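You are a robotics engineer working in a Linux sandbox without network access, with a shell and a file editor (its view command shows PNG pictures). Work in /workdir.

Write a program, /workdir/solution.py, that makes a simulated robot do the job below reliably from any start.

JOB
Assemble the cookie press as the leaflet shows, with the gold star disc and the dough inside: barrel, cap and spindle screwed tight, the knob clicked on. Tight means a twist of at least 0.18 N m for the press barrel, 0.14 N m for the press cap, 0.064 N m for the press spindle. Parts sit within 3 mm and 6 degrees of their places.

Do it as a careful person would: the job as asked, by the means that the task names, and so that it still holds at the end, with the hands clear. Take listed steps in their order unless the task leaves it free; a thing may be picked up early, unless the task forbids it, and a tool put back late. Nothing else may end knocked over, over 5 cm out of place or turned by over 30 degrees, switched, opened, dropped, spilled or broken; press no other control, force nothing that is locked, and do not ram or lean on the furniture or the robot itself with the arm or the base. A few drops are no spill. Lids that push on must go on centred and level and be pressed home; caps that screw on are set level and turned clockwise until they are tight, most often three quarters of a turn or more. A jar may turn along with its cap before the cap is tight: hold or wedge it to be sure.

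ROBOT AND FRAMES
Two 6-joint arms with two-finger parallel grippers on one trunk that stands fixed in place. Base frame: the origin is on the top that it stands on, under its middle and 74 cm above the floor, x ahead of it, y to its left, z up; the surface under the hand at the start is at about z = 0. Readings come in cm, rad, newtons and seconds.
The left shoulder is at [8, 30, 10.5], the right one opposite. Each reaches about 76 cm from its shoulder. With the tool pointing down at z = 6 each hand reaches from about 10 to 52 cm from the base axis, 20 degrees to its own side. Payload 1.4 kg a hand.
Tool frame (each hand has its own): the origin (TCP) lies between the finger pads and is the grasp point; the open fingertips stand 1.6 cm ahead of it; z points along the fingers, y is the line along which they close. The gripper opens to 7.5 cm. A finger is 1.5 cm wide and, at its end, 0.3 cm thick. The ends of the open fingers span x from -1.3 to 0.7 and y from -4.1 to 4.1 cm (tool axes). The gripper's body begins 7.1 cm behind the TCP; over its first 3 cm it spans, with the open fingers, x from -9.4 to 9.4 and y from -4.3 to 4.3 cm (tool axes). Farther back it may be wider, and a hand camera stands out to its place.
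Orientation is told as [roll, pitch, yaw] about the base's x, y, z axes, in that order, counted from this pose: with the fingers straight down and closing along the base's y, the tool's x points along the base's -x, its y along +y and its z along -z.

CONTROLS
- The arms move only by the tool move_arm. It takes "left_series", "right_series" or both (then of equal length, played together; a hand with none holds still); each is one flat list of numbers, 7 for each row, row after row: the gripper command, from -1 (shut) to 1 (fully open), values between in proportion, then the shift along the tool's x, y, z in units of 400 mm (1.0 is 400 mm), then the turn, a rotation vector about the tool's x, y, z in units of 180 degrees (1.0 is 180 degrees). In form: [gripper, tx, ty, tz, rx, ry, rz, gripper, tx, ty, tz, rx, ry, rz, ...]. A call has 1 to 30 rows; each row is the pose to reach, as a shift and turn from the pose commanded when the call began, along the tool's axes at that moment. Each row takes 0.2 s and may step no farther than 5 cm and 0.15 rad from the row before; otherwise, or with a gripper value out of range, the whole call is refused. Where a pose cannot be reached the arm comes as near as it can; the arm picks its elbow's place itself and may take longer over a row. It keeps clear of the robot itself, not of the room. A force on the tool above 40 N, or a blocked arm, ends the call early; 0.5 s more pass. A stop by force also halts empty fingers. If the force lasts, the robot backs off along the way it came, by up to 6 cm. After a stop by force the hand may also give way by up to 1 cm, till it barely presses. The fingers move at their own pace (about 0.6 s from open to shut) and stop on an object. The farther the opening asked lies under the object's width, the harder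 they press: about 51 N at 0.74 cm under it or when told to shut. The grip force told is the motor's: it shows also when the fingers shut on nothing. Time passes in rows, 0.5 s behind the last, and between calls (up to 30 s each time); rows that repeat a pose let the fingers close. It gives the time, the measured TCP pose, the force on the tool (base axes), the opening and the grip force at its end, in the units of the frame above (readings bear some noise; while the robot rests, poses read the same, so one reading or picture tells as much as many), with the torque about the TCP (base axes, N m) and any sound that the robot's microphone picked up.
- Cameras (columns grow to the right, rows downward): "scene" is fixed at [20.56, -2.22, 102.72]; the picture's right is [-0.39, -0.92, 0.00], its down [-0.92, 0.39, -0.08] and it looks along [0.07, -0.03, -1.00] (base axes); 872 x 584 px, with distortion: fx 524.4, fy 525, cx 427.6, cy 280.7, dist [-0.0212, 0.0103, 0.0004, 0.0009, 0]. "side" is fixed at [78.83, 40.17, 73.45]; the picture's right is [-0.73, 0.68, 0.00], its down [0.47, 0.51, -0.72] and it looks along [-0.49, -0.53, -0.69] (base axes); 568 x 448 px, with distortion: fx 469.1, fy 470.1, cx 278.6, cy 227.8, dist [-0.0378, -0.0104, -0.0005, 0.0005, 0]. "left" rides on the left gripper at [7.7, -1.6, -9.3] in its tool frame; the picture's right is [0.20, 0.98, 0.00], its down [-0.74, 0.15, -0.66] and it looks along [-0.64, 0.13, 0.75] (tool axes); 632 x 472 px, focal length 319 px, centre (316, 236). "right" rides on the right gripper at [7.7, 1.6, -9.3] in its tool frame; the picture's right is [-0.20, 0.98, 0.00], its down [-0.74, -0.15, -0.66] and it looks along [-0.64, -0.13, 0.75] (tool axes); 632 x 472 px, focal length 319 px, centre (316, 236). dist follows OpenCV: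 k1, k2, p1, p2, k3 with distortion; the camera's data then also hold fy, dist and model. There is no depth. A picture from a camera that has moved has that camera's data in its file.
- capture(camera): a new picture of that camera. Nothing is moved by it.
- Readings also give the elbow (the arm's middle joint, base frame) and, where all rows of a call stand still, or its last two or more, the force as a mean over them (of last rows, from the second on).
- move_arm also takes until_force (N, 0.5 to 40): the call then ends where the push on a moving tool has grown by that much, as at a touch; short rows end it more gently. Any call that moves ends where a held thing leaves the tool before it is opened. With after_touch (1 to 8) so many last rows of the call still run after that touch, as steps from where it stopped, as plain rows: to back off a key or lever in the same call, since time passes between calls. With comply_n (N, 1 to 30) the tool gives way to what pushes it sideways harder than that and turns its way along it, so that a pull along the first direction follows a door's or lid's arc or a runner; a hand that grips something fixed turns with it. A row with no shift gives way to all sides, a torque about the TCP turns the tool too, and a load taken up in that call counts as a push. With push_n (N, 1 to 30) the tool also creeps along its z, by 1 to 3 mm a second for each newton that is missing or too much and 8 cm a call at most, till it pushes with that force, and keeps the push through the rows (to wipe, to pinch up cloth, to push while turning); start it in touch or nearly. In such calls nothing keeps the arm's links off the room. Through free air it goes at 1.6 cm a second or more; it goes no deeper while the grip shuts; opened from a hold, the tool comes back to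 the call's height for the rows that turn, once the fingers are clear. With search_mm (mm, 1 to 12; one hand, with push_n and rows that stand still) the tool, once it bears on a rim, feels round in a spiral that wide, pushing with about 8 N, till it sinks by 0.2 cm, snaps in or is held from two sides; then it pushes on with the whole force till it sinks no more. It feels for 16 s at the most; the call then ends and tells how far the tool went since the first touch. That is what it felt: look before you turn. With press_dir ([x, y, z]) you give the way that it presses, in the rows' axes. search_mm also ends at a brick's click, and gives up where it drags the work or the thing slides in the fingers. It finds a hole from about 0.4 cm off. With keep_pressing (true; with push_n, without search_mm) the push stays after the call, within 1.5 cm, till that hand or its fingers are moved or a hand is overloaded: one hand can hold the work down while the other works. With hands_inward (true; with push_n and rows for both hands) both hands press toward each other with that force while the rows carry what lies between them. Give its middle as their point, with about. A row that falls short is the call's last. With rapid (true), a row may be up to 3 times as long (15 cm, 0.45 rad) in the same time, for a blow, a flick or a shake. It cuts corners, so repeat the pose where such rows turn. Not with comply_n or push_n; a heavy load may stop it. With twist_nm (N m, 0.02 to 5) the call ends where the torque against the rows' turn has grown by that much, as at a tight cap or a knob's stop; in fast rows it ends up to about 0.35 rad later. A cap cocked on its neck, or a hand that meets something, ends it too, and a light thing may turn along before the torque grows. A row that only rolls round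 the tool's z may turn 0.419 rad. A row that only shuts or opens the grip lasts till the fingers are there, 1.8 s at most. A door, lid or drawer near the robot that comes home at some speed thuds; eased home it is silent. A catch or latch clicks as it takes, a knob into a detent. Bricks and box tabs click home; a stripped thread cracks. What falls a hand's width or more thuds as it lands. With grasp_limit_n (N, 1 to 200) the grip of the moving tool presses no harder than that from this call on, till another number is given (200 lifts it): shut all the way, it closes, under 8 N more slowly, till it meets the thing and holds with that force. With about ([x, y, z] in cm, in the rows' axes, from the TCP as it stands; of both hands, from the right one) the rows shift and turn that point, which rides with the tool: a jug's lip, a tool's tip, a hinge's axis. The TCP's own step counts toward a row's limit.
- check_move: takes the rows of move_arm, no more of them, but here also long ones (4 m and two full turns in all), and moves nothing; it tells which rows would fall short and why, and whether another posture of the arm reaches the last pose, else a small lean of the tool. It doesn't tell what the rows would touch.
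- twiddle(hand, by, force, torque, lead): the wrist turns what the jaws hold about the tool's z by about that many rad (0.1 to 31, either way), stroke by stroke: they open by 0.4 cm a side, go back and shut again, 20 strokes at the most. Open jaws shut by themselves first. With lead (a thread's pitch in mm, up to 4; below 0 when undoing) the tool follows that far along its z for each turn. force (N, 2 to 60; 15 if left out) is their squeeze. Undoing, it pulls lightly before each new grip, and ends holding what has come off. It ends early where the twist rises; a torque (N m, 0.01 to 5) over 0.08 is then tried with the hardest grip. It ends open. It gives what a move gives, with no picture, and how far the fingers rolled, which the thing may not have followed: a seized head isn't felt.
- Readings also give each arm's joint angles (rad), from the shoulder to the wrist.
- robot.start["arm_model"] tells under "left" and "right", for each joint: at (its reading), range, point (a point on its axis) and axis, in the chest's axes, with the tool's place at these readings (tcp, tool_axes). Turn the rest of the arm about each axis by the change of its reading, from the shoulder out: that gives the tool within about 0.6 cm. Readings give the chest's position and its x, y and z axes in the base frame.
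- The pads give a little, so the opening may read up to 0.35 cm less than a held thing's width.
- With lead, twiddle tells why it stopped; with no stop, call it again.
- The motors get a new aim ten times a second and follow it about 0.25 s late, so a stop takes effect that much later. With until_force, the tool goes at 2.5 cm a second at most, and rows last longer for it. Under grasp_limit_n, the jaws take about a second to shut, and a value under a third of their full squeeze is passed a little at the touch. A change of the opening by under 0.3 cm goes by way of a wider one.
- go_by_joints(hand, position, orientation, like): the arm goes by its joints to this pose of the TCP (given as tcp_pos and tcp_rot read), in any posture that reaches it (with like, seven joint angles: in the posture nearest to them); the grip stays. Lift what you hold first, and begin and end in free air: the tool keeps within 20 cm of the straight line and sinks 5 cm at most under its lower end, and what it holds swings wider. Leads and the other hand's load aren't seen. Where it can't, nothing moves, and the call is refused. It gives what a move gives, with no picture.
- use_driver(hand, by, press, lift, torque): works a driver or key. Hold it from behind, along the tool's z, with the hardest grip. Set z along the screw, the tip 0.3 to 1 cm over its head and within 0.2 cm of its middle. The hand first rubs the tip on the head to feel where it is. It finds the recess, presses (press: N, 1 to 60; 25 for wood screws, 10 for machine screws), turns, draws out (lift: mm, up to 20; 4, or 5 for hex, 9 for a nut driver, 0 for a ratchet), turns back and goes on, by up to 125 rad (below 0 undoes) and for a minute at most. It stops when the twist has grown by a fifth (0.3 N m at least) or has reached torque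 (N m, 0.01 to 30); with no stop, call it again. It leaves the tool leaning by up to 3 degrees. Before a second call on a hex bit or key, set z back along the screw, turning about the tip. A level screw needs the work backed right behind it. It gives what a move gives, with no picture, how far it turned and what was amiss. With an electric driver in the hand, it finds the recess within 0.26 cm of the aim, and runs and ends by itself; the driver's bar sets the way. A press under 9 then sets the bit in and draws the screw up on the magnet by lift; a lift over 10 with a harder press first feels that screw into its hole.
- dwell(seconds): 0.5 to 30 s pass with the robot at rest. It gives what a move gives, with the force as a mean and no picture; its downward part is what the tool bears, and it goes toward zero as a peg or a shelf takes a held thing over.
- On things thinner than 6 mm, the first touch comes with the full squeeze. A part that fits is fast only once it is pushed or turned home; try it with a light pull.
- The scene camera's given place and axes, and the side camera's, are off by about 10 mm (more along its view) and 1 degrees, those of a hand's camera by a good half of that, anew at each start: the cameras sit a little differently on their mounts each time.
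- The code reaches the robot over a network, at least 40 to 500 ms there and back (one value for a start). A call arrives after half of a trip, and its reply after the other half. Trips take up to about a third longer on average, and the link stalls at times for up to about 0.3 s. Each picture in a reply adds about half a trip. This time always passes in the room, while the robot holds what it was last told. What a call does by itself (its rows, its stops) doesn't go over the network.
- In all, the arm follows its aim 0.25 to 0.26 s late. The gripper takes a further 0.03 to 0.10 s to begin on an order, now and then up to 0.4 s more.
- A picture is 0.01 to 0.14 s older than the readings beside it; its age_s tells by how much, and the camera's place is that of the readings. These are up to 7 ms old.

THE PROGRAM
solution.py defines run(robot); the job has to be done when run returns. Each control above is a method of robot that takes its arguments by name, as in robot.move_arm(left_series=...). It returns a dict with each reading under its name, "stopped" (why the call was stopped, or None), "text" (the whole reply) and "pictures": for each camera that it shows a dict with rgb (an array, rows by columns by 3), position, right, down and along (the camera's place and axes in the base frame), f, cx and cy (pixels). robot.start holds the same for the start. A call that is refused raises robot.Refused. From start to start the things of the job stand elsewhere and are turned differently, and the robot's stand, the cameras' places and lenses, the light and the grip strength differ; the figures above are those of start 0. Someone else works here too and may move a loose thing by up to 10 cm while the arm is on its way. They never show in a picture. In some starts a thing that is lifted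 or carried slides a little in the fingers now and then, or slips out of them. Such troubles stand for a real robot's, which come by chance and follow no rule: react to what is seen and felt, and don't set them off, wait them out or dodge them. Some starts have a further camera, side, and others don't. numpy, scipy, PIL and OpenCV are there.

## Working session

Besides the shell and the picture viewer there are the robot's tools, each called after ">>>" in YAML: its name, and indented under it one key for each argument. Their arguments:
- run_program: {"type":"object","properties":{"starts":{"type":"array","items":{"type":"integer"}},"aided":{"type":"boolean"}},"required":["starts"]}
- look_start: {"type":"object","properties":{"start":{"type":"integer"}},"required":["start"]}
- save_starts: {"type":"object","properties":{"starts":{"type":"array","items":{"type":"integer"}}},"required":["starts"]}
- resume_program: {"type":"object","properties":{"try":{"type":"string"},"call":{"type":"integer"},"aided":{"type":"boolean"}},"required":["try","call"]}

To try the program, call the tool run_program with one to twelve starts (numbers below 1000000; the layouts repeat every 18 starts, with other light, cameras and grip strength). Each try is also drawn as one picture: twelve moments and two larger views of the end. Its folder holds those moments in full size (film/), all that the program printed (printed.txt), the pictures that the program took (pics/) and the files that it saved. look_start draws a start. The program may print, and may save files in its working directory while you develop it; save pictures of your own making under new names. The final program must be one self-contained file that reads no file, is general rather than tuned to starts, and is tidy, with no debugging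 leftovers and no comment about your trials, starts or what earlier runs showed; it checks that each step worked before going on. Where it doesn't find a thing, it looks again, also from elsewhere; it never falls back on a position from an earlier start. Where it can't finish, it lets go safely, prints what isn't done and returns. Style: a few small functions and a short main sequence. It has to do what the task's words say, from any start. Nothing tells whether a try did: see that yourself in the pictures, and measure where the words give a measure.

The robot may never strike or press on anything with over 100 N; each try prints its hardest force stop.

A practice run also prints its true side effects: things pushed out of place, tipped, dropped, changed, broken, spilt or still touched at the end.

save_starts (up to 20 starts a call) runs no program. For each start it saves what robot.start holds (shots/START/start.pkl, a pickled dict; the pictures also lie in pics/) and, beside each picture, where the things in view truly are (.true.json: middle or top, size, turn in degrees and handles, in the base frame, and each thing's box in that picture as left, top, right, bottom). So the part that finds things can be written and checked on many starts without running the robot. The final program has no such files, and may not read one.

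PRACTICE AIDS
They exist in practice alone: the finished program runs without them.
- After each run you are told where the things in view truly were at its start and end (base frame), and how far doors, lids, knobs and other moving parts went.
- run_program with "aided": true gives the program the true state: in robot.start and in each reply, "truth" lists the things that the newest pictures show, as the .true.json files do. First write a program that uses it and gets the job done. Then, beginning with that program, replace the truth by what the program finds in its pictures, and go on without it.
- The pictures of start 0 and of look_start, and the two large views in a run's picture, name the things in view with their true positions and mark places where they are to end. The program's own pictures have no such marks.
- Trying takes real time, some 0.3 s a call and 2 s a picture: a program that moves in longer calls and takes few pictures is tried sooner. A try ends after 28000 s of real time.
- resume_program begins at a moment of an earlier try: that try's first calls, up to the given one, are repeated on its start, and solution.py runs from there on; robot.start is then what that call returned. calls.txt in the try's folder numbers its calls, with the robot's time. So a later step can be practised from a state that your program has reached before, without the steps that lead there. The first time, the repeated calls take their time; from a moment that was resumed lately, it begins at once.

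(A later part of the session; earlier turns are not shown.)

```bash
cd /workdir && wc -l src/*.py && cat /tmp/t11.txt | tail -40 && cat dev/m6.py
```

```text
  117 src/1_geometry.py
  208 src/2_shapes.py
  145 src/3_arm.py
  304 src/4_vision.py
  224 src/5_bench.py
  180 src/6_skills.py
  252 src/7_press.py
 1430 total
29 88s views 18/18 agree 0.61 0.65 cam 0.17 0.59 ve 4.8 tcp [0.1  0.07] lost 
29 190s views 18/18 agree 0.61 0.65 cam 0.17 0.60 ve 4.8 tcp [0.11 0.07] lost 
24 101s views 18/18 agree 0.56 0.65 cam 0.17 0.35 ve 4.3 tcp [0.08 0.08] lost  knob m1.34 e0.06 t4
24 212s views 18/18 agree 0.56 0.65 cam 0.17 0.34 ve 4.3 tcp [0.08 0.08] lost  knob m1.35 e0.06 t4
30 96s views 18/18 agree 0.68 0.71 cam 0.15 0.46 ve 4.9 tcp [0.03 0.02] lost 
30 206s views 18/18 agree 0.68 0.71 cam 0.13 0.43 ve 4.9 tcp [0.04 0.02] lost  spindle m0.99 e0.25 t0
34 101s views 18/18 agree 0.57 0.66 cam 0.18 0.37 ve 5.4 tcp [0.07 0.08] lost 
34 207s views 18/18 agree 0.57 0.66 cam 0.16 0.40 ve 4.7 tcp [0.07 0.08] lost 
18 95s views 18/18 agree 0.45 0.62 cam 0.23 0.49 ve 5.2 tcp [0.14 0.07] lost 
18 189s views 18/18 agree 0.45 0.62 cam 0.23 0.49 ve 5.1 tcp [0.14 0.08] lost 
19 99s views 18/18 agree 0.58 0.67 cam 0.14 0.38 ve 3.9 tcp [0.12 0.1 ] lost  spindle m0.89 e0.27 t0
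19 201s views 18/18 agree 0.58 0.67 cam 0.14 0.38 ve 3.8 tcp [0.12 0.1 ] lost  spindle m0.89 e0.26 t0
21 94s views 18/18 agree 0.62 0.69 cam 0.16 0.33 ve 4.0 tcp [0.12 0.08] lost  piston m0.59 e0.02 t0
21 198s views 18/18 agree 0.62 0.69 cam 0.16 0.32 ve 3.9 tcp [0.13 0.09] lost  piston m0.59 e0.02 t0
23 88s views 18/18 agree 0.61 0.67 cam 0.13 0.46 ve 4.1 tcp [0.03 0.04] lost 
23 192s views 18/18 agree 0.61 0.67 cam 0.13 0.50 ve 4.3 tcp [0.03 0.03] lost 
def main(robot):
    b=begin(robot);steps=['foot',*LEVELS];steps=steps[steps.index(FIRST):]
    while steps and persist(b,steps[0]):steps.pop(0)
    free_hands(b);b.take_stock();truth(b,*TILTS);print('left:',steps)
```

```bash
cd /workdir && cat src/6_skills.py src/7_press.py
```

```text
# ---------------------------------------------------------------- handling parts

# Where the pads meet a part, how far ahead of the TCP that is, how wide it is there, and how far the tool may lean.
Grasp = namedtuple("Grasp", "height depth width leans")
Plan = namedtuple("Plan", "cost arm grasp tool")
Goal = namedtuple("Goal", "pose rise")  # where a part is to be let go, and from how far above it is lowered
NO_PLAN = Plan(np.inf, None, None, None)
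FROM_ABOVE, FROM_ASIDE, FROM_BELOW = (0, 15, -15, 25, -30, 35, 50, -50), (65, -65, 80, -80, 95, -95), (145, 180, -145)
GRASPS = {"foot": [Grasp(2.4, .75, 6, FROM_ABOVE)],
          "disc": [Grasp(.17, 1.3, 4.86, (0,)), Grasp(.3, 1.55, 4.86, (0, 10, -10))],
          "seal": [Grasp(.2, 1.3, 4.88, (0,)), Grasp(.3, 1.55, 4.88, (0, 10, -10))],
          "barrel": [Grasp(9.7, .2, 4.94, FROM_ABOVE + FROM_ASIDE), Grasp(6.5, .3, 4.94, FROM_ASIDE + (125,))],
          "dough": [Grasp(7.1, .7, 3.7, FROM_ABOVE + FROM_ASIDE), Grasp(4, .5, 3.7, FROM_ASIDE)],
          "piston": [Grasp(2.55, .95, 1.58, FROM_ABOVE), Grasp(.7, 1.15, 4.2, FROM_ABOVE + FROM_ASIDE + FROM_BELOW)],
          "cap": [Grasp(1, .9, 5.9, FROM_ABOVE + FROM_ASIDE + FROM_BELOW), Grasp(2.5, 1.1, 2.4, FROM_ABOVE)],
          "spindle": [Grasp(6.5, .85, 2.33, FROM_ABOVE + FROM_ASIDE), Grasp(3.8, 1.1, 1, FROM_ASIDE)],
          "knob": [Grasp(1.7, .85, 3.72, FROM_ABOVE + FROM_ASIDE + FROM_BELOW)]}
SQUEEZE = {"foot": 30, "disc": 15, "seal": 15, "barrel": 35, "dough": 12, "piston": 25, "cap": 30, "spindle": 35,
           "knob": 40}
AROUND = about(Z, -np.arange(36) * np.pi / 18)  # clockwise, seen from above
BACK = along(Z, -4.5)


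def cheapest(plans):
    return min([NO_PLAN, *plans], key=lambda plan: plan.cost)


def tools(grasp, lean):
    """Poses of the tool on all sides of a part, in the part's frame."""
    return along(Z, grasp.height) @ AROUND @ about(Y, -np.radians(lean)) @ DOWN @ along(Z, -grasp.depth)


def gape(width):
    return min(width + 1.8, 7.5)


def grasp_costs(bench, arm, part, place, tool, width, ignored=()):
    """What it costs to come to the part at this place with the tool so, or to leave it there."""
    hand = np.vstack([points for _, points in hull(gape(width), arm.mirror[0])[:7]])
    if part.gap(apply(part.world() @ tool[0], hand)).min() < 0:
        return np.full(len(tool), np.inf)
    poses = np.array([place @ tool, arm.ease(place @ tool @ BACK)])
    return bench.cost(arm, poses, gape(width), (part, *ignored)).mean(0)


def setting_costs(bench, arm, part, goal, tool, width):
    """What it costs to lower the part onto the goal with the tool so, and to let go."""
    tool = goal.pose @ tool
    poses = np.array([tool, along(Z, goal.rise) @ tool, arm.ease(tool @ BACK)])
    return bench.cost(arm, poses, width + .8, (part, bench.other(arm))).max(0)


def plan_fetch(bench, part, goals):
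    """The best way for a free hand to take a part such that it can set it on a goal, the earliest possible."""
    ways = []
    for arm, (rank, grasp) in itertools.product(bench.arms, enumerate(GRASPS[part.name])):
        for lean in () if arm.held else grasp.leans:
            tool = tools(grasp, lean)
            cost = grasp_costs(bench, arm, part, part.world(), tool, grasp.width) + RNG.uniform(0, .1, len(tool))
            if cost.min() < np.inf:
                ways.append(Plan(cost.min() + rank + abs(lean) / 50, arm, grasp, tool[cost.argmin()]))
    for goal in goals:
        costs = [setting_costs(bench, way.arm, part, goal, AROUND @ way.tool, way.grasp.width).min() if goal else 0
                 for way in ways]
        if (plan := cheapest(way._replace(cost=way.cost + c) for way, c in zip(ways, costs) if c < 4)).arm:
            note('plan', part.name, 'goal', [g is goal for g in goals].index(True), 'of', len(goals), plan.cost)  # DEV
            return plan
    return NO_PLAN


def close_on(bench, part, plan, force):
    """Brings the hand to a part, looks at it from close by, and closes the fingers on it."""
    arm = plan.arm
    arm.grip(gape(plan.grasp.width))
    bench.travel(arm, arm.solve(arm.ease(part.world() @ plan.tool @ BACK)))
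    if bench.refit(bench.look(arm), part, doubt=LOOSE / 4 if part.carrier else None) < .3:
        raise Trouble(f"the {part.name} is not where I saw it")
    T = part.world() @ plan.tool
    arm.glide(T @ along(Z, -3))
    arm.settle(T)
    if plan.grasp.depth > 1.5:  # a thin part that lies flat is taken with the fingertips on the table
        arm.move(arm.rows(along(Z, -np.linspace(0, .4, 6)) @ T, -Z))
    arm.grip(0, force)
    if not -.45 < arm.read("width") - plan.grasp.width < .2:
        raise Trouble(f"the fingers missed the {part.name}")


def pick_up(bench, part, plan):
    """Takes a part from where it rests, or from the other hand."""
    arm, giver = plan.arm, part.carrier
    close_on(bench, part, plan, SQUEEZE[part.name])
    held = inv(arm.tcp()) @ part.world() @ along(Z, plan.grasp.height)
    held = aligned(along(Y, -held[1, 3]) @ held, unit(held[:3, 2] * [1, 0, 1]))
    part.put(held @ along(Z, -plan.grasp.height), HELD, arm)
    arm.held = part
    if giver:
        giver.held = None
        let_go(giver)
        bench.travel(giver, PARK)
    else:
        arm.glide(along(Z, 2) @ arm.tcp())
    if bench.refit(bench.look(arm), part) < .25 or arm.read("width") < plan.grasp.width - .8:
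        raise Trouble(f"the {part.name} does not sit in the fingers")


def let_go(arm):
    """Opens the fingers a little and draws them back."""
    if arm.held:
        arm.held.put(arm.held.world(), LOOSE)
    arm.held = None
    arm.grip(min(arm.read("width") + 1.1, 7.5))
    arm.glide(arm.tcp() @ BACK)


def offer(bench, part, goals):
    """Holds a part out to the other hand. Gives a plan by which that takes it in a grip that suits a goal."""
    arm = part.carrier
    height, heading, slope, roll = grid([18, 24], [-.7, 0, .7], [1.57, 1.1], [-1.57, -.8, 0, .8, 1.57])
    poses = along(Z, height) @ pose(27 * X) @ about(Z, heading + arm.mirror[0] * np.pi / 2) @ about(Y, -slope)
    poses = poses @ DOWN @ about(Z, roll)
    cost = bench.cost(arm, poses, 7.5) + RNG.uniform(0, .3, len(poses)) + abs(heading) / 2 + height / 30
    for T in poses[cost.argsort()[:min(15, np.isfinite(cost).sum())]]:
        with arm.supposed_at(T):
            plan = plan_fetch(bench, part, goals)
        if plan.arm:
            bench.travel(arm, arm.solve(T))
            bench.refit(bench.look(arm), part)
            return plan
    return NO_PLAN


def carry(bench, part, goals):
    """Takes a part and carries it over the first goal that it can. Gives that goal, and the part's spin on it."""
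    for _ in range(4):
        for goal in goals if (arm := part.carrier) else ():
            cost = setting_costs(bench, arm, part, goal, AROUND @ inv(part.pose()), arm.read("width"))
            if cost.min() < np.inf:
                spin = AROUND[cost.argmin()]
                bench.travel(arm, arm.solve(along(Z, goal.rise) @ goal.pose @ spin @ inv(part.pose())))
                return goal, spin
        plan = offer(bench, part, goals) if arm else plan_fetch(bench, part, [*goals, None])
        if not plan.arm:
            break
        pick_up(bench, part, plan)
    raise Trouble(f"I find no way to handle the {part.name}")


def lower(arm, T, force):
    """Lowers the tool to T, ends with a light push, and relaxes where it has got to."""
    drop = max(arm.tcp()[2, 3] - T[2, 3], 0)
    heights = drop * (1 - np.linspace(0, 1, 8 + int(3 * drop)) ** 2)
    push = np.outer(np.r_[0 * heights, np.ones(4)], -force * Z)
    arm.move(arm.rows(along(Z, np.r_[heights, np.zeros(4)]) @ T, push))
    if force:
        arm.glide(arm.tcp())


def set_down(bench, part, place):
    """Stands a part that is held above this place on it."""
    arm = part.carrier
    bench.refit(bench.look(arm), part)
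    lower(arm, place @ inv(part.pose()), 3)
    let_go(arm)
    part.put(bench.upright(part), STILL)
    if bench.refit(bench.look(arm), part) < .3:
        raise Trouble(f"the {part.name} does not stand where I put it")


def free_hands(bench):
    """After a mishap: notes what has slipped out, and gets the hands clear of what they were at."""
    bench.link.do("dwell", seconds=1)
    for arm in bench.arms:
        if arm.held and arm.read("width") < .5:
            bench.lost.add(arm.held.name)
            arm.held.put(arm.held.world(), LOOSE)
            arm.held = None
        if arm.opening == 0 and not arm.held and arm.read("width") > .5:
            let_go(arm)


# ---------------------------------------------------------------- building the press

# In the leaflet's order: the heights of a part's underside in the press where it is let go, and where it belongs.
LEVELS = {"disc": (3.7, 1.2), "seal": (3.7, 1.57), "barrel": (2.9, 2), "dough": (7.5, 1.58), "piston": (11.95, 9.6),
          "cap": (12.78, 11.6), "spindle": (14.45, 13.3), "knob": (21.3, 20.7)}
TWISTS = {"barrel": .45, "cap": .35, "spindle": .2}  # well over what counts as tight
PITCH = .3
FOOT_HOLD = Grasp(2.4, .8, 6, (70, 75, 80))
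SITTING = np.array([.15, .15, .4, .05, .05, .01])


def offset(part, press):
    """How far a part's underside is off the press's axis, at which level it is, and how far it tilts."""
    T = inv(press.world()) @ part.world()
    return norm(T[:2, 3]), T[2, 3], np.arccos(min(T[2, 2], 1))


def measure(bench, part, doubt=None):
    """Looks with both hands at a part in or over the press, and gives its offset."""
    press = bench.parts["foot"]
    mouth = apply(press.pose(), (press.height + .5) * Z)[0]
    for arm in bench.arms:
        if norm(arm.tcp()[:3, 3] - mouth) > 20:
            alone = norm(bench.other(arm).tcp()[:3, 3] - mouth) > 20
            bench.watch(arm, mouth, [1.2, 1, .7] if alone else [.5, .3, .7, .9], (part, press))
    views = bench.look(*bench.arms)
    views[part.carrier is bench.arms[0]].doubt *= 5
    press.put(bench.upright(press), STILL)
    if bench.refit(views, part, press, doubt=doubt) < .15:
        raise Trouble(f"I don't see the {part.name} at the press")
    note('measure', np.array(offset(part, press)))  # DEV
    truth(bench, 'foot', part.name)  # DEV
    return offset(part, press)


def bring(bench, part, goal):
    """Carries a part over the goal, standing it up first where it needs another grip. Gives its spin on the goal."""
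    for _ in range(3):
        reached, spin = carry(bench, part, [goal, *(Goal(spot, 2) for spot in bench.free_spots(part))])
        if reached is goal:
            return spin
        set_down(bench, part, reached.pose @ spin)
        bench.take_stock()
    raise Trouble(f"I can't bring the {part.name} to the press")


def insert(bench, part):
    """Fetches a part, lines it up over the press and lowers it in."""
    press, level = bench.parts["foot"], LEVELS[part.name][0]
    spin = bring(bench, part, Goal(press.pose() @ along(Z, level), press.height + 1.2 - level))
    arm, entry = part.carrier, max(level, press.height - .6)

    def tool(height):
        return press.pose() @ along(Z, height) @ spin @ inv(part.pose())

    measure(bench, part)
    for attempt in range(7):
        arm.settle(tool(press.height + .45), .08)
        if measure(bench, part)[0] < .08 + .025 * attempt:
            if level > press.height:
                return
            lower(arm, tool(entry), 1)
            if measure(bench, part)[1] < (entry + press.height) / 2:
                return lower(arm, tool(level), 0) if level < entry else None
            arm.glide(along(Z, .8) @ arm.tcp(), .2)
    raise Trouble(f"the {part.name} does not go in")


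def check_seat(bench, name, level):
    """Looks whether the part sits in the press, about at this level. If so, it counts as a piece of the press."""
    part, press = bench.parts.setdefault(name, Part(name)), bench.parts["foot"]
    press.remove(name)
    part.put(press.pose() @ along(Z, level), STILL)
    bench.lost.discard(name)
    try:
        off, seen, tilt = measure(bench, part, SITTING)
        highest = LEVELS[name][0] + .1 if name in TWISTS else level + .3
        if off > .45 or tilt > .1 or not LEVELS[name][1] - .4 < seen < highest:
            raise Trouble(f"the {name} does not sit right")
    except Trouble:
        bench.lost.add(name)
        raise
    del bench.parts[name]
    press.add(name, seen if seen > LEVELS[name][1] + .2 and name in TWISTS else LEVELS[name][1])


def plan_stroke(bench, press, name):
    """The arm, and the longest run of tool poses round a piece of the press that it can follow."""
    grasp, plans = GRASPS[name][0], []
    for arm, lean in itertools.product(bench.arms, (0, 10, 20, 30, 40, 50)):
        tool = along(Z, press.levels[name]) @ tools(grasp, lean)
        cost = grasp_costs(bench, arm, press, press.pose(), tool, grasp.width, [bench.other(arm)])
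        good = np.tile((cost < 3) & (arm.solve(press.pose() @ tool)[:, 3] < HIGHEST[3] - .1), 2)
        for first in np.flatnonzero(good[:len(tool)]):
            if (count := np.argmin(np.r_[good[first:], False])) > 4:
                plans.append(Plan(lean / 8 - count, arm, grasp, np.roll(tool, -first, 0)[:count]))
    return cheapest(plans)


def stroke(bench, press, plan, push, **stop):
    """Grips anew and turns through the plan's poses while pushing along the press. Tells whether it got through."""
    arm, axis = plan.arm, -press.pose()[:3, 2]
    arm.grip(gape(plan.grasp.width))
    reached = norm(unpose(inv(arm.tcp()) @ press.pose() @ plan.tool)[:, 3:], axis=1).argmin()
    arm.move(arm.rows(press.pose() @ plan.tool[reached::-1]))
    bench.refit(bench.look(arm), press)
    arm.settle(press.pose() @ plan.tool[0], .2)
    arm.grip(0, 200 if stop else 40)
    if not -.45 < arm.read("width") - plan.grasp.width < .2:
        raise Trouble("the fingers missed the part to be turned")
    angles = np.arange(0, np.pi / 18 * (len(plan.tool) - 1), .025 if stop else .087)
    poses = press.pose() @ about(Z, -angles) @ plan.tool[0]
    arm.move(arm.rows(poses[[0, 0, 0]], np.outer([.3, .6, 1], push * axis)))
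    through = arm.play(arm.rows(poses, push * axis, hum=0 if stop else 1.3), **stop)
    if not through and "torque grew" not in bench.link.reading["text"]:
        raise Trouble("the turning hand was stopped")
    note('stroke', -arm.read("wrist_torque") @ axis, 'F', arm.read("wrist_force"), 'off', arm.tcp()[:3, 3] - poses[-1, :3, 3], 'turned', norm(unpose(inv(poses[0]) @ arm.tcp())[3:]), 'w', arm.read("width"))  # DEV
    arm.move(arm.rows(arm.tcp()[None]))
    truth(bench, 'foot', *list(press.levels)[-2:])  # DEV
    return through


def run_down(bench, name):
    """Screws a piece down its thread, pushing so that the press stays put on the table."""
    press, seat = bench.parts["foot"], LEVELS[name][1]
    if not (plan := plan_stroke(bench, press, name)).arm:
        raise Trouble(f"there is no room to turn the {name}")
    close_on(bench, press, plan._replace(tool=plan.tool[0]), 20)
    first = press.levels[name]
    for level in np.arange(first, seat - .05, -PITCH * (len(plan.tool) - 1) / len(AROUND)):
        press.add(name, level)
        stroke(bench, press, plan._replace(tool=along(Z, level - first) @ plan.tool), 12)
    let_go(plan.arm)


def plan_tightening(bench, press, name):
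    """A hold on the foot for one hand, a short stroke for the other, and the moves that tip the press on its edge.

    Standing upright, it leaves no room for both hands."""
    grasp, plans = GRASPS[name][0], [(NO_PLAN, None, None)]
    tool = along(Z, LEVELS[name][1]) @ np.array([tools(grasp, lean) for lean in (0, 10, 20, 30)])
    holds = np.concatenate([tools(FOOT_HOLD, lean) for lean in FOOT_HOLD.leans])
    runs = (np.arange(len(AROUND))[:, None] + np.arange(7)) % len(AROUND)
    for (arm, helper), angle in itertools.product(itertools.permutations(bench.arms), (.26, .38)):
        away = unit((press.pose() - helper.foot)[:3, 3] * [1, 1, 0])
        edge = press.pose()[:3, 3] + press.radius * away
        tip = pose(edge, np.outer(np.linspace(0, angle, 8), np.cross(Z, away))) @ pose(-edge)
        tipped = tip[-1] @ press.pose()
        holding = grasp_costs(bench, helper, press, tipped, holds, FOOT_HOLD.width, [arm]) + angle * press.height / 3
        upright = bench.cost(arm, press.pose() @ tool, gape(grasp.width), (press, helper))
        for i in holding.argsort()[:min(24, np.isfinite(holding).sum()):2]:
            with helper.supposed_at(tipped @ holds[i]):
                cost = np.maximum(upright, bench.cost(arm, tipped @ tool, gape(grasp.width), [press]))
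            cost = holding[i] + cost[:, runs].max(2) + norm(tool[..., :2, 2], axis=2)
            lean, first = np.unravel_index(cost.argmin(), cost.shape)
            plans.append((Plan(cost.min(), helper, FOOT_HOLD, holds[i]), Plan(0, arm, grasp, tool[lean, runs[first]]), tip))
    return min(plans, key=lambda plan: plan[0].cost)


def tighten(bench, name):
    """One hand holds the press while the other turns a piece till it is tight."""
    press = bench.parts["foot"]
    hold, plan, tip = plan_tightening(bench, press, name)
    if not hold.arm:
        raise Trouble("there is no room for both hands at the press")
    close_on(bench, press, plan._replace(tool=plan.tool[0]), 30)
    plan.arm.move(plan.arm.rows(tip @ plan.arm.tcp(), -1.5 * Z))
    press.put(tip[-1] @ press.pose(), LOOSE / 5)
    try:
        close_on(bench, press, hold, 200)
        if all(stroke(bench, press, plan, 2, twist_nm=TWISTS[name]) for _ in range(12)):
            raise Trouble(f"the {name} does not get tight")
    finally:
        plan.arm.grip(0, 30)
        let_go(hold.arm)
        bench.travel(hold.arm, PARK)
        plan.arm.move(plan.arm.rows(inv(tip) @ plan.arm.tcp(), -1.5 * Z))
        press.put(inv(tip[-1]) @ press.pose(), STILL)
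        let_go(plan.arm)


def click_on(bench, part):
    """Presses the knob down on the spindle till it clicks."""
    arm = part.carrier
    T = arm.tcp()
    for force in 6, 12, 18, 24, 30, 36:
        arm.move(arm.rows(np.array([T] * 6), -force * Z))
        note('press', force, arm.read('wrist_force'), arm.tcp()[:3, 3] - T[:3, 3])  # DEV
        clicked = "click" in bench.link.reading["text"]
        truth(bench, 'foot', 'spindle', 'knob')  # DEV
        if clicked:
            break
    arm.glide(arm.tcp())


def place_foot(bench):
    """Stands the foot ring where both hands can work at it."""
    foot = bench.parts["foot"]
    goal, spin = carry(bench, foot, [Goal(spot, 2) for spot in bench.free_spots(foot)])
    set_down(bench, foot, goal.pose @ spin)


def mount(bench, name):
    """Adds a part to the press, or goes on with that from where it got to."""
    press, (start, seat) = bench.parts["foot"], LEVELS[name]
    press.put(bench.upright(press), STILL)
    if name not in press.levels:
        if name not in bench.lost:
            part = bench.parts[name]
            insert(bench, part)
            if name == "knob":
                click_on(bench, part)
            let_go(part.carrier)
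        check_seat(bench, name, start if name in TWISTS else seat)
    if press.levels[name] > seat:
        bench.take_stock()
        save(bench, name + '_on')  # DEV
        run_down(bench, name)
        check_seat(bench, name, seat)
        if press.levels[name] > seat:
            raise Trouble(f"the {name} is not all the way down")
    if name in TWISTS:
        bench.take_stock()
        save(bench, name + '_down')  # DEV
        tighten(bench, name)


def persist(bench, name):
    """Does the step for this part, taking stock first, and anew after each mishap. Tells whether it worked."""
    for _ in range(7):
        try:
            free_hands(bench)
            bench.take_stock()
            save(bench, name + str(_))  # DEV
            if "foot" in bench.lost:
                raise Trouble("I can't find the foot ring")
            place_foot(bench) if name == "foot" else mount(bench, name)
            return True
        except Trouble as trouble:
            print(f"At the {name}: {trouble}.")
            note('TROUBLE', name, trouble)  # DEV
    return False


def run(robot):
    bench, steps = Bench(robot), ["foot", *LEVELS]
    bench.survey()
    while steps and persist(bench, steps[0]):
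        steps.pop(0)
    print("Not done: " + ", ".join(steps) if steps else "The cookie press is assembled.")
```

```bash
cd /workdir && cat src/1_geometry.py src/2_shapes.py src/3_arm.py
```

```text
"""Assembles the cookie press with two arms.

Lengths are in cm, angles in rad, forces in N and torques in N m. A pose is a 4 x 4 matrix, and most
helpers also take stacks of poses. A part's own frame has z along its axis and z = 0 at its underside.
"""
import contextlib
import copy
import functools
import itertools
from collections import namedtuple

import cv2
import numpy as np
from numpy.linalg import inv, norm
from scipy.spatial import ConvexHull
from scipy.spatial.transform import Rotation


class Trouble(Exception):
    """A step did not work out."""


# ---------------------------------------------------------------- geometry

X, Y, Z = np.eye(3)
DOWN = np.diag([-1.0, 1.0, -1.0, 1.0])


def pose(shift=(0, 0, 0), turn=(0, 0, 0)):
    shift, turn = np.broadcast_arrays(shift, turn)
    T = np.tile(np.eye(4), shift.shape[:-1] + (1, 1))
    T[..., :3, :3] = Rotation.from_rotvec(turn.reshape(-1, 3) * 1.0).as_matrix().reshape(shift.shape + (3,))
    T[..., :3, 3] = shift
    return T


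def unpose(T):
    """Shift and rotation vector of a pose, as six numbers."""
    turn = Rotation.from_matrix(T[..., :3, :3].reshape(-1, 3, 3)).as_rotvec()
    return np.concatenate([T[..., :3, 3], turn.reshape(T.shape[:-2] + (3,))], -1)


def nudge(six):
    return pose(six[..., :3], six[..., 3:])


def along(axis, distance):
    return pose(shift=np.multiply.outer(distance, axis))


def about(axis, angle):
    cross = np.zeros((4, 4))
    cross[[2, 0, 1], [1, 2, 0]] = axis
    cross = cross - cross.T
    return np.eye(4) + np.multiply.outer(np.sin(angle), cross) + np.multiply.outer(1 - np.cos(angle), cross @ cross)


def apply(T, points):
    return points @ np.swapaxes(T[..., :3, :3], -1, -2) + T[..., None, :3, 3]


def unit(v):
    return v / (norm(v, axis=-1, keepdims=True) + 1e-12)


def grid(*axes):
    """All combinations of the values, one array for each axis."""
    return np.reshape(np.meshgrid(*axes, indexing="ij"), (len(axes), -1))


def aligned(T, axis):
    """T, turned the short way about its origin till its z lies along the axis."""
    turn = unit(np.cross(T[:3, 2], axis) + 1e-9 * T[:3, 0]) * np.arccos(np.clip(T[:3, 2] @ axis, -1, 1))
    return pose(T[:3, 3], turn) @ pose(-T[:3, 3]) @ T


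def line(first, last, pace):
    """Poses that lead straight from the first to the last."""
    step = unpose(inv(first) @ last)
    count = int(max(norm(step[:3]) / pace, norm(step[3:]) / .09)) + 1
    return first @ nudge(np.outer(np.arange(1, count + 1) / count, step))


# ---------------------------------------------------------------- the arm's build

AXES = np.array([Z, Y, Y, Y, X, Z])
LINKS = [pose([2, 0, 10.5]), pose([0, 0, 26.4]), pose([25.225, 0, 0]), pose([0, 0, -7.4]), pose(),
         DOWN @ pose([4.4, 0, 16.63])]
LOWEST = np.array([-2.5, -1.536, -1.776, -2.866, -1.536, -2.059])
HIGHEST = np.array([2.5, 2.059, 1.243, 0.205, 1.536, 2.059])


def chain(q):
    """The frames at the ends of the six links, in the frame of the arm's foot. The last is the TCP."""
    steps = (about(axis, q[..., i]) @ link for i, (axis, link) in enumerate(zip(AXES, LINKS)))
    return list(itertools.accumulate(steps, np.matmul))


def levers(q):
    """How the TCP shifts with each joint."""
    frames = np.stack(chain(q), -3)
    joints = frames @ inv(LINKS)
    return np.cross((joints[..., :3, :3] @ AXES[..., None])[..., 0], frames[..., 5:, :3, 3] - joints[..., :3, 3])


def joint_angles(T):
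    """The inverse of chain. Out of reach, the elbow's angle lies beyond its limit."""
    x, y, z = np.moveaxis((T @ inv(LINKS[5]))[..., :3, 3], -1, 0)
    heading = np.arctan2(y, x)
    M = about(Z, -heading) @ T @ DOWN
    pitch = np.arctan2(M[..., 0, 2], M[..., 2, 2])
    out, up = np.hypot(x, y) - 2 + 7.4 * np.sin(pitch), z - 10.5 + 7.4 * np.cos(pitch)
    bend = np.arccos(np.clip((out ** 2 + up ** 2 - 26.4 ** 2 - 25.225 ** 2) / (2 * 26.4 * 25.225), -1, 1))
    shoulder = np.arctan2(out, up) - np.arctan2(25.225 * np.sin(bend), 26.4 + 25.225 * np.cos(bend))
    elbow = np.where(bend > 0.3, bend - np.pi / 2, -9)
    return np.stack([heading, shoulder, elbow, pitch - shoulder - elbow, -np.arcsin(np.clip(M[..., 1, 2], -1, 1)),
                     np.arctan2(M[..., 1, 0], M[..., 1, 1])], -1)


def block(first, last, counts):
    """Points of a tapering block between two rectangles, each given as z, x from, x to, y from, y to."""
    s, u, v = grid(*(np.linspace(0, 1, n) for n in counts))
    z, x0, x1, y0, y1 = np.outer(first, 1 - s) + np.outer(last, s)
    return np.c_[x0 + u * (x1 - x0), y0 + v * (y1 - y0), z]


def hull(opening, mirror):
    """The arm's convex pieces as (link, points in its frame). The first two are the camera and its stalk."""
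    finger = [block((1.6, -.5, .7, 0, .3), (-1.2, -3.6, .7, 0, 1), (6, 5, 2)),
              block((-1.2, -3.6, .7, 0, 1), (-6.3, -9.8, .8, 0, 2.75), (5, 7, 2))]
    return [(5, block((-9.3, 7, 8.6, .6, 2.6), (-11.2, 7, 10.3, .4, 2.9), (3, 3, 3)) * [1, mirror, 1]),
            (5, block((-11.2, -2, 10.3, 0, 2.9), (-13.2, -2, 9.5, 0, 2.9), (2, 8, 2)) * [1, mirror, 1]),
            *[(5, (piece + opening / 2 * Y) * [1, side, 1]) for piece in finger for side in (1, -1)],
            (5, block((-6.6, -9.6, .8, -opening / 2 - 2.7, opening / 2 + 2.7), (-10, -9.4, .8, -4.4, 4.4), (2, 7, 7))),
            (5, block((-10, -7.6, -1.2, -3.2, 3.2), (-20, -7.6, -1.2, -3.2, 3.2), (5, 3, 3))),
            (3, block((-3.3, -3.3, 8.5, -3.3, 3.3), (10.5, -3.3, 6, -3.5, 3.5), (5, 4, 3))),
            (2, block((-3, -27, 0, -3.5, 3.5), (8.5, -27, -20, -3.5, 3.5), (3, 8, 2))),
            (1, block((3, -3, 3, -4.3, 4.3), (-26, -3, 3, -4.3, 4.3), (8, 2, 2)))]


# ---------------------------------------------------------------- the things

RED, GOLD, BLUE, WHITE, YELLOW, BLACK, WOOD, STEEL = range(8)
# Half cross-sections of the round things: corners (radius, height), and the colour where it changes.
PROFILES = {
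    "foot": [(1.88, 0, RED), (3.7, 0), (3.7, .15), (3, 1.25), (3, 3.4), (2.65, 3.4), (2.52, 3.28), (2.52, 1.2),
             (1.88, 1.2)],
    "disc": [(0, 0, GOLD), (2.43, 0), (2.43, .35), (0, .35)],
    "seal": [(1.92, 0, BLUE), (2.44, 0), (2.44, .43), (1.92, .43)],
    "barrel": [(2.18, 0, STEEL), (2.47, 0), (2.47, 7.87, RED), (2.47, 8.85, STEEL), (2.47, 11), (2.18, 11)],
    "dough": [(0, 0, YELLOW), (1.62, 0), (1.85, .3), (1.85, 7.7), (1.62, 8), (0, 8)],
    "piston": [(0, 0, WHITE), (2.1, 0), (2.1, 1.2), (.79, 1.2), (.79, 3.1), (0, 3.1)],
    "cap": [(2.55, 0, RED), (2.95, 0), (2.95, 1.8), (1.2, 1.8), (1.2, 3, STEEL), (.56, 3), (.52, 1.4, RED), (2.55, 1.4)],
    "spindle": [(0, 0, STEEL), (.5, 0), (.5, 5.6), (1.18, 5.6), (1.18, 7.4), (.35, 7.4), (.35, 8.5), (0, 8.5)],
    "knob": [(.4, 0, BLACK), (.7, 0), (1.86, 1.12), (1.86, 2.17), (1.62, 2.5), (.93, 2.76), (0, 2.84),
             (0, 1.2), (.4, 1.2)],
    "slit disc": [(0, 0, WHITE), (2.43, 0), (2.43, .35), (0, .35)],
    "socket": [(.6, 0, WOOD), (1.4, 0), (1.4, 3), (.6, 3)],
    "peg": [(0, 0, WOOD), (.4, 0), (.4, 1.4), (0, 1.4)],
    "stand": [(0, 0, WOOD), (1.4, 0), (1.4, 1.4), (0, 1.4)],
}
# The loose things, the plainest to see first, and the tilts in degrees at which they often and seldom rest.
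TILTS = {"seal": ([0], []), "foot": ([0], [180]), "cap": ([0], [90, 146, 180]), "disc": ([0], []),
         "slit disc": ([0], []), "knob": ([0, 180], [58]), "dough": ([0, 90], []), "barrel": ([0, 90, 180], []),
         "piston": ([0], [90, 125]), "spindle": ([0, 83], [])}
BOARD = np.array([16, 36, 1.2])  # half depth, half width, thickness
FITTINGS = [("socket", -4, -20), ("peg", -4, -26), ("stand", -12.5, 15), ("stand", -12.5, 23),
            ("peg", -4.5, 15.7), ("peg", -6.4, 12.4), ("peg", -2.6, 12.4)]
FINGER = np.array([(-3.68, .11, -2.09), (-1.41, -.02, .47), (-.4, -.02, 1.59), (.58, -.02, 1.59), (.68, .22, 1.6),
                   (.7, .7, -1.14), (.71, 2.21, -4.78)]) + 3.75 * Y  # outline of an open finger
# How far a thing may be from where it is thought to be: shift and turn.
FIXED = np.full(6, 1e-5)
RESTING = np.array([1, 1, .03, .004, .004, .3])
LOOSE = np.array([1, 1, .7, .3, .3, .3])


def dotted(corners, spacing):
    """Points along a line through the corners, and its direction at each."""
    dots = [(a + s * (b - a), unit(b - a)) for a, b in zip(corners, corners[1:])
            for s in np.linspace(0, 1, 2 * int(norm(b - a) / spacing) + 3)[1::2]]
    return np.swapaxes(dots, 0, 1)


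def faces_of(name, level):
    """Each face holds its first corner, its own run, the run of the face before, and both their colours."""
    corners = np.array([c[:2] for c in PROFILES[name]]) + [0, level]
    colours = [c[2] for c in itertools.accumulate(PROFILES[name], lambda a, b: (*b, a[2]))]
    runs = np.roll(corners, -1, 0) - corners
    return np.c_[corners, runs, np.roll(runs, 1, 0), colours, np.roll(colours, 1)]


class Thing:
    """Something whose pose is measured, in the base frame or in the tool frame of its carrier."""

    def __init__(self, place, doubt, carrier=None):
        self.middle = np.zeros(3)
        self.put(place, doubt, carrier)

    def put(self, place, doubt, carrier=None):
        self.place, self.doubt, self.carrier, self.error = place, doubt, carrier, np.zeros(6)

    def pose(self):
        pivot = pose() if self.carrier else pose(apply(self.place, self.middle)[0])
        return pivot @ nudge(self.error) @ inv(pivot) @ self.place

    def world(self):
        return self.carrier.tcp() @ self.pose() if self.carrier else self.pose()

    def centre(self):
        return apply(self.world(), self.middle)[0]


class Lump(Thing):
    """A convex obstacle."""

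    def __init__(self, points):
        super().__init__(pose(), FIXED)
        self.middle, self.planes = points.mean(0), np.unique(ConvexHull(points).equations.round(3), axis=0)
        self.size = norm(points - self.middle, axis=1).max()

    def gap(self, points):
        return (points @ self.planes[:, :3].T + self.planes[:, 3]).max(-1)


class Fingers(Thing):
    def looks(self, eye):
        edge = dotted(FINGER, .3)
        points, tangents = np.concatenate([edge, edge * [1, -1, 1]], 1)
        inside = 0.8 * points + 0.2 * FINGER.mean(0) * np.where(points * Y < 0, -1, 1)
        return points, tangents, inside, np.full(len(inside), BLACK)


class Board(Thing):
    def __init__(self):
        super().__init__(pose([42, 0, 0]), np.array([9, 9, 1e-3, 1e-5, 1e-5, .2]))

    def looks(self, eye):
        corners = BOARD * [(1, 1, 1), (1, -1, 1), (-1, -1, 1), (-1, 1, 1), (1, 1, 1)]
        sides = [dotted(np.array([a, b]) * [1, 1, (eye - a)[:2] @ (a + b)[:2] < 0], 1)
                 for a, b in zip(corners, corners[1:])]
        face = grid(np.linspace(-.95, .95, 8), np.linspace(-.97, .97, 16), [1]).T * BOARD
        return *np.concatenate(sides, 1), face, np.full(len(face), WOOD)

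    def beyond(self, points):
        """How far the points lie outside the board's rim, seen from above."""
        return (abs(apply(inv(self.pose()), points)) - BOARD)[..., :2].max(-1)

    def at_rim(self, part):
        span = max(part.radius, part.size * norm(part.pose()[:2, 2]))
        return abs(self.beyond(part.centre())) < span + 1.2 and part.lowest(part.pose()) < 2


class Part(Thing):
    """A round thing, or several of them on one axis."""

    def __init__(self, name, place=pose(), doubt=LOOSE):
        super().__init__(place, doubt)
        self.name, self.levels = name, {}
        self.add(name, 0)

    def add(self, name, level):
        self.levels = {**self.levels, name: level}
        self.faces = np.vstack([faces_of(*piece) for piece in self.levels.items()])
        self.radius, self.height = self.faces[:, :2].max(0)
        self.middle, self.size = self.height / 2 * Z, np.hypot(self.radius, self.height / 2)

    def remove(self, name):
        self.levels.pop(name, None)
        self.add(self.name, 0)

    def perch(self):
        """The thin parts come on stands this high."""
        return 1.4 * (self.height < 1)

    def lowest(self, T):
        """The height of its lowest point."""
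        return T[2, 3] + (self.faces[:, :2] @ [-norm(T[:2, 2]), T[2, 2]]).min()

    def skin(self):
        """Points all over it."""
        rings = [(r + s * dr, 0, z + s * dz) for r, z, dr, dz in self.faces[:, :4] if dz > 0
                 for s in np.linspace(0, 1, int(dz / 2) + 2)]
        return apply(about(Z, np.arange(10) * np.pi / 5), np.array(rings)).reshape(-1, 3)

    def gap(self, points):
        """How far the points are from it, with its hollows taken as filled."""
        p = apply(inv(self.world()), points)
        r = np.hypot(p[..., 0], p[..., 1])
        gaps = [np.array([r - r0 - max(dr, 0), abs(p[..., 2] - z - dz / 2) - dz / 2])
                for r0, z, dr, dz in self.faces[:, :4] if dz > 0]
        return np.min([norm(np.maximum(g, 0), axis=0) + np.minimum(g.max(0), 0) for g in gaps], 0)

    def hit(self, eye, rays):
        """How far each ray from the eye gets before it meets the part, and at which face."""
        r, z, dr, dz = self.faces.T[:4]
        t0, t1 = (z - eye[2]) / rays[:, 2:], dz / rays[:, 2:]
        flat = rays[:, :1] + 1j * rays[:, 1:2]
        start, run = complex(*eye[:2]) + t0 * flat, t1 * flat
        a, b = abs(run) ** 2 - dr ** 2 + 1e-12, (start * run.conj()).real - r * dr
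        root = b ** 2 - a * (abs(start) ** 2 - r ** 2)
        s = (np.multiply.outer([1, -1], abs(root) ** .5) - b) / a
        reach = np.where((root > 0) & (s >= 0) & (s <= 1) & (t0 + s * t1 > 0), t0 + s * t1, np.inf).min(0)
        return reach.min(1), reach.argmin(1)

    def looks(self, eye):
        """What shows from the eye: points on edges, their directions, points on faces, their colours."""
        away, bearing = np.hypot(*eye[:2]) + 1e-9, np.arctan2(eye[1], eye[0])
        edges = []
        for r, z, dr, dz, last_dr, last_dz, colour, last_colour in self.faces:
            angles = np.linspace(0, 2 * np.pi, int(21 * r), endpoint=False)
            facing = np.outer([dz, last_dz], away * np.cos(angles) - r) - np.c_[[dr, last_dr]] * (eye[2] - z)
            crease = colour != last_colour or abs(np.angle(complex(dr, dz) / complex(last_dr, last_dz))) > .9
            edges += [(r, z, a, 0, 0, 1) for a in angles[crease | (facing.prod(0) < 0)]]
            if dz and r + dr + r and abs(limb := (r + dr * (eye[2] - z) / dz) / away) < 1:
                edges += [(r + s * dr, z + s * dz, side * np.arccos(limb), dr, dz, 0) for side in (1, -1)
                          for s in np.linspace(0, 1, 2 * int(abs(dz) / .3) + 3)[1::2]]
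        r, z, angle, dr, dz, round_ = np.array(edges).T[..., None]
        outward = np.cos(angle + bearing) * X + np.sin(angle + bearing) * Y
        points, tangents = r * outward + z * Z, unit(dr * outward + dz * Z + round_ * np.cross(Z, outward))
        shown = self.hit(eye, unit(points - eye))[0] > norm(points - eye, axis=1) - .12
        across = np.arange(-self.size, self.size, .37)
        rays = unit(apply(aligned(pose(self.middle), unit(eye - self.middle)), grid(across, across, [0]).T) - eye)
        reach, face = self.hit(eye, rays)
        met = reach < np.inf
        return points[shown], tangents[shown], eye + rays[met] * reach[met, None], self.faces[face[met], 6].astype(int)


# ---------------------------------------------------------------- moving an arm

PLAY = np.array([4, 11, -10, 7, -8, 5]) * 1e-3     # how far friction lets each joint trail its aim
STIFFNESS = np.array([80, 80, 80, 11, 11, 10])     # N m per rad
# How far the readings may be off: the arm's foot (6), joint offsets (6), joint sag (6), camera mount (6).
ARM_DOUBT = np.array([1, 1, 1, .015, .015, .02, .02, .015, .03, .06, .06, .06,
                      1e-6, 3e-4, 1e-3, 1e-3, 1e-3, 1e-3, .5, .5, .5, .006, .006, .006])


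class Link:
    """The robot and its latest readings."""

    def __init__(self, robot):
        self.robot, self.reading = robot, robot.start

    def do(self, control, **arguments):
        try:
            self.reading = getattr(self.robot, control)(**arguments)
        except self.robot.Refused as refusal:
            raise Trouble(f"the robot refused: {refusal}") from refusal


class Arm:
    """One arm. Joint angles are those that the motors read, poses are true ones."""

    def __init__(self, link, name):
        self.link, self.name = link, name
        self.mirror = np.array([-1, 1, 1, 1, -1, -1]) if name == "left" else np.ones(6)
        self.foot = pose([6, -30 * self.mirror[0], 0])
        self.error, self.doubt, self.mount = np.zeros(24), ARM_DOUBT, None
        self.opening, self.held, self.supposed = 7.5, None, None
        self.aim, self.bias = self.joints(), np.array([0, -2, -2, 0, 0, 0]) * 1e-3

    def read(self, name):
        return np.array(self.link.reading[f"{self.name}_{name}"])

    def read_pose(self):
        return pose(self.read("tcp_pos"), Rotation.from_euler("xyz", self.read("tcp_rot")).as_rotvec()) @ DOWN

    def joints(self):
        return joint_angles(inv(self.foot) @ self.read_pose()) if self.supposed is None else self.supposed

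    @contextlib.contextmanager
    def supposed_at(self, T):
        self.supposed = self.solve(T)
        try:
            yield
        finally:
            self.supposed = None

    def bent(self, q):
        """The true joint angles at these readings."""
        return q + self.error[..., 6:12] + self.error[..., 12:18] * levers(q)[..., 2]

    def tcp(self, q=None):
        return self.foot @ nudge(self.error[..., :6]) @ chain(self.bent(self.joints() if q is None else q))[-1]

    def solve(self, T):
        """The readings at which the TCP is at T."""
        q = joint_angles(inv(self.foot @ nudge(self.error[:6])) @ T)
        return q - self.error[6:12] - self.error[12:18] * levers(q - self.error[6:12])[..., 2]

    def ease(self, T):
        """The poses, with the fingers pitched outward where the wrist can't bend far enough for them."""
        for _ in range(4):
            q, at = self.solve(T), T[..., :3, 3]
            excess = np.clip(q[..., 3:4] - HIGHEST[3] + .06, 0, .4)
            T = pose(at, -.5 * excess * about(Z, q[..., 0])[..., :3, 1]) @ pose(-at) @ T
        return T

    def eye(self):
        """The camera's pose in the tool frame."""
        return self.mount @ nudge(self.error[..., 18:])

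    def frames(self, q):
        return self.foot @ nudge(self.error[:6]) @ np.array(chain(self.bent(q)))

    def pieces(self, q, opening):
        frames = self.frames(q)
        return [apply(frames[link], points) for link, points in hull(opening, self.mirror[0])]

    def play(self, rows, **options):
        """Aims at the rows of joint angles in turn. Tells whether all of them ran."""
        for part in np.array_split(np.clip(rows, LOWEST + .003, HIGHEST - .003), (len(rows) + 20) // 21):
            steps = unpose(inv(chain(self.aim)[-1]) @ chain(part)[-1]) / np.repeat([40, np.pi], 3)
            series = np.insert(steps, 0, self.opening / 3.75 - 1, axis=1).ravel().tolist()
            self.link.do("move_arm", **{f"{self.name}_series": series}, **options)
            self.aim = part[-1]
            if self.link.reading["stopped"] or "out of reach" in self.link.reading["text"]:
                self.aim = self.joints()
                return False
        return True

    def move(self, rows, **options):
        if not self.play(rows, **options):
            raise Trouble(f"the {self.name} arm was stopped: {self.link.reading['stopped'] or 'out of reach'}")

    def renew_aim(self):
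        """Rows count from the robot's own aim, which is not told: this sets it."""
        T = self.foot @ chain(self.aim)[-1] @ DOWN
        self.link.do("go_by_joints", hand=self.name, position=T[:3, 3].tolist(),
                     orientation=Rotation.from_matrix(T[:3, :3]).as_euler("xyz").tolist())

    def rows(self, poses, push=(0, 0, 0), hum=1.3):
        """Rows that lead through the poses while the tool pushes. A fine shaking keeps the joints from sticking."""
        q = self.solve(poses)
        if (q < LOWEST - .3).any():
            raise Trouble(f"the {self.name} arm does not reach there")
        q = q + self.bias + (levers(q) @ np.reshape(push, (-1, 3, 1)))[..., 0] / 100 / STIFFNESS
        q = route([self.aim, *np.clip(q, LOWEST, HIGHEST)], 2, .1)
        return np.r_[q + hum * np.outer((-1) ** np.arange(len(q)), PLAY), q[-1:]]

    def glide(self, T, pace=1.0):
        self.move(self.rows(self.ease(line(self.tcp(), T, pace))))

    def settle(self, T, within=.1):
        """Comes to rest at a pose close by, as exactly as it can."""
        goal, fading = self.solve(T), np.r_[np.linspace(2.4, .5, 12) * (-1) ** np.arange(12), 0]
        for gain in .7, .4, .3:
            self.move(np.r_[self.rows(line(self.tcp(), T, .8)), goal + self.bias + np.outer(fading, PLAY)])
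            miss = goal - self.joints()
            self.bias = np.clip(self.bias + gain * miss, -.012, .012)
            if norm(miss @ levers(goal)) < within:
                break

    def grip(self, opening, force=200):
        self.opening = opening
        self.move([self.aim], grasp_limit_n=force)


def told_pose(picture):
    axes = np.transpose([picture["right"], picture["down"], picture["along"]])
    return pose(picture["position"], Rotation.from_matrix(axes).as_rotvec())


def route(corners, pace=3.0, turn=.13):
    """Rows of joint angles that lead from the first corner through the others."""
    rows = []
    for a, b in zip(corners, corners[1:]):
        T = chain(np.linspace(a, b, 9))[-1]
        step = norm(unpose(inv(T[:-1]) @ T[1:]).reshape(8, 2, 3), axis=2) / [pace, turn]
        rows.extend(np.linspace(a, b, int(8 * step.max()) + 2)[1:])
    return np.array(rows)
```

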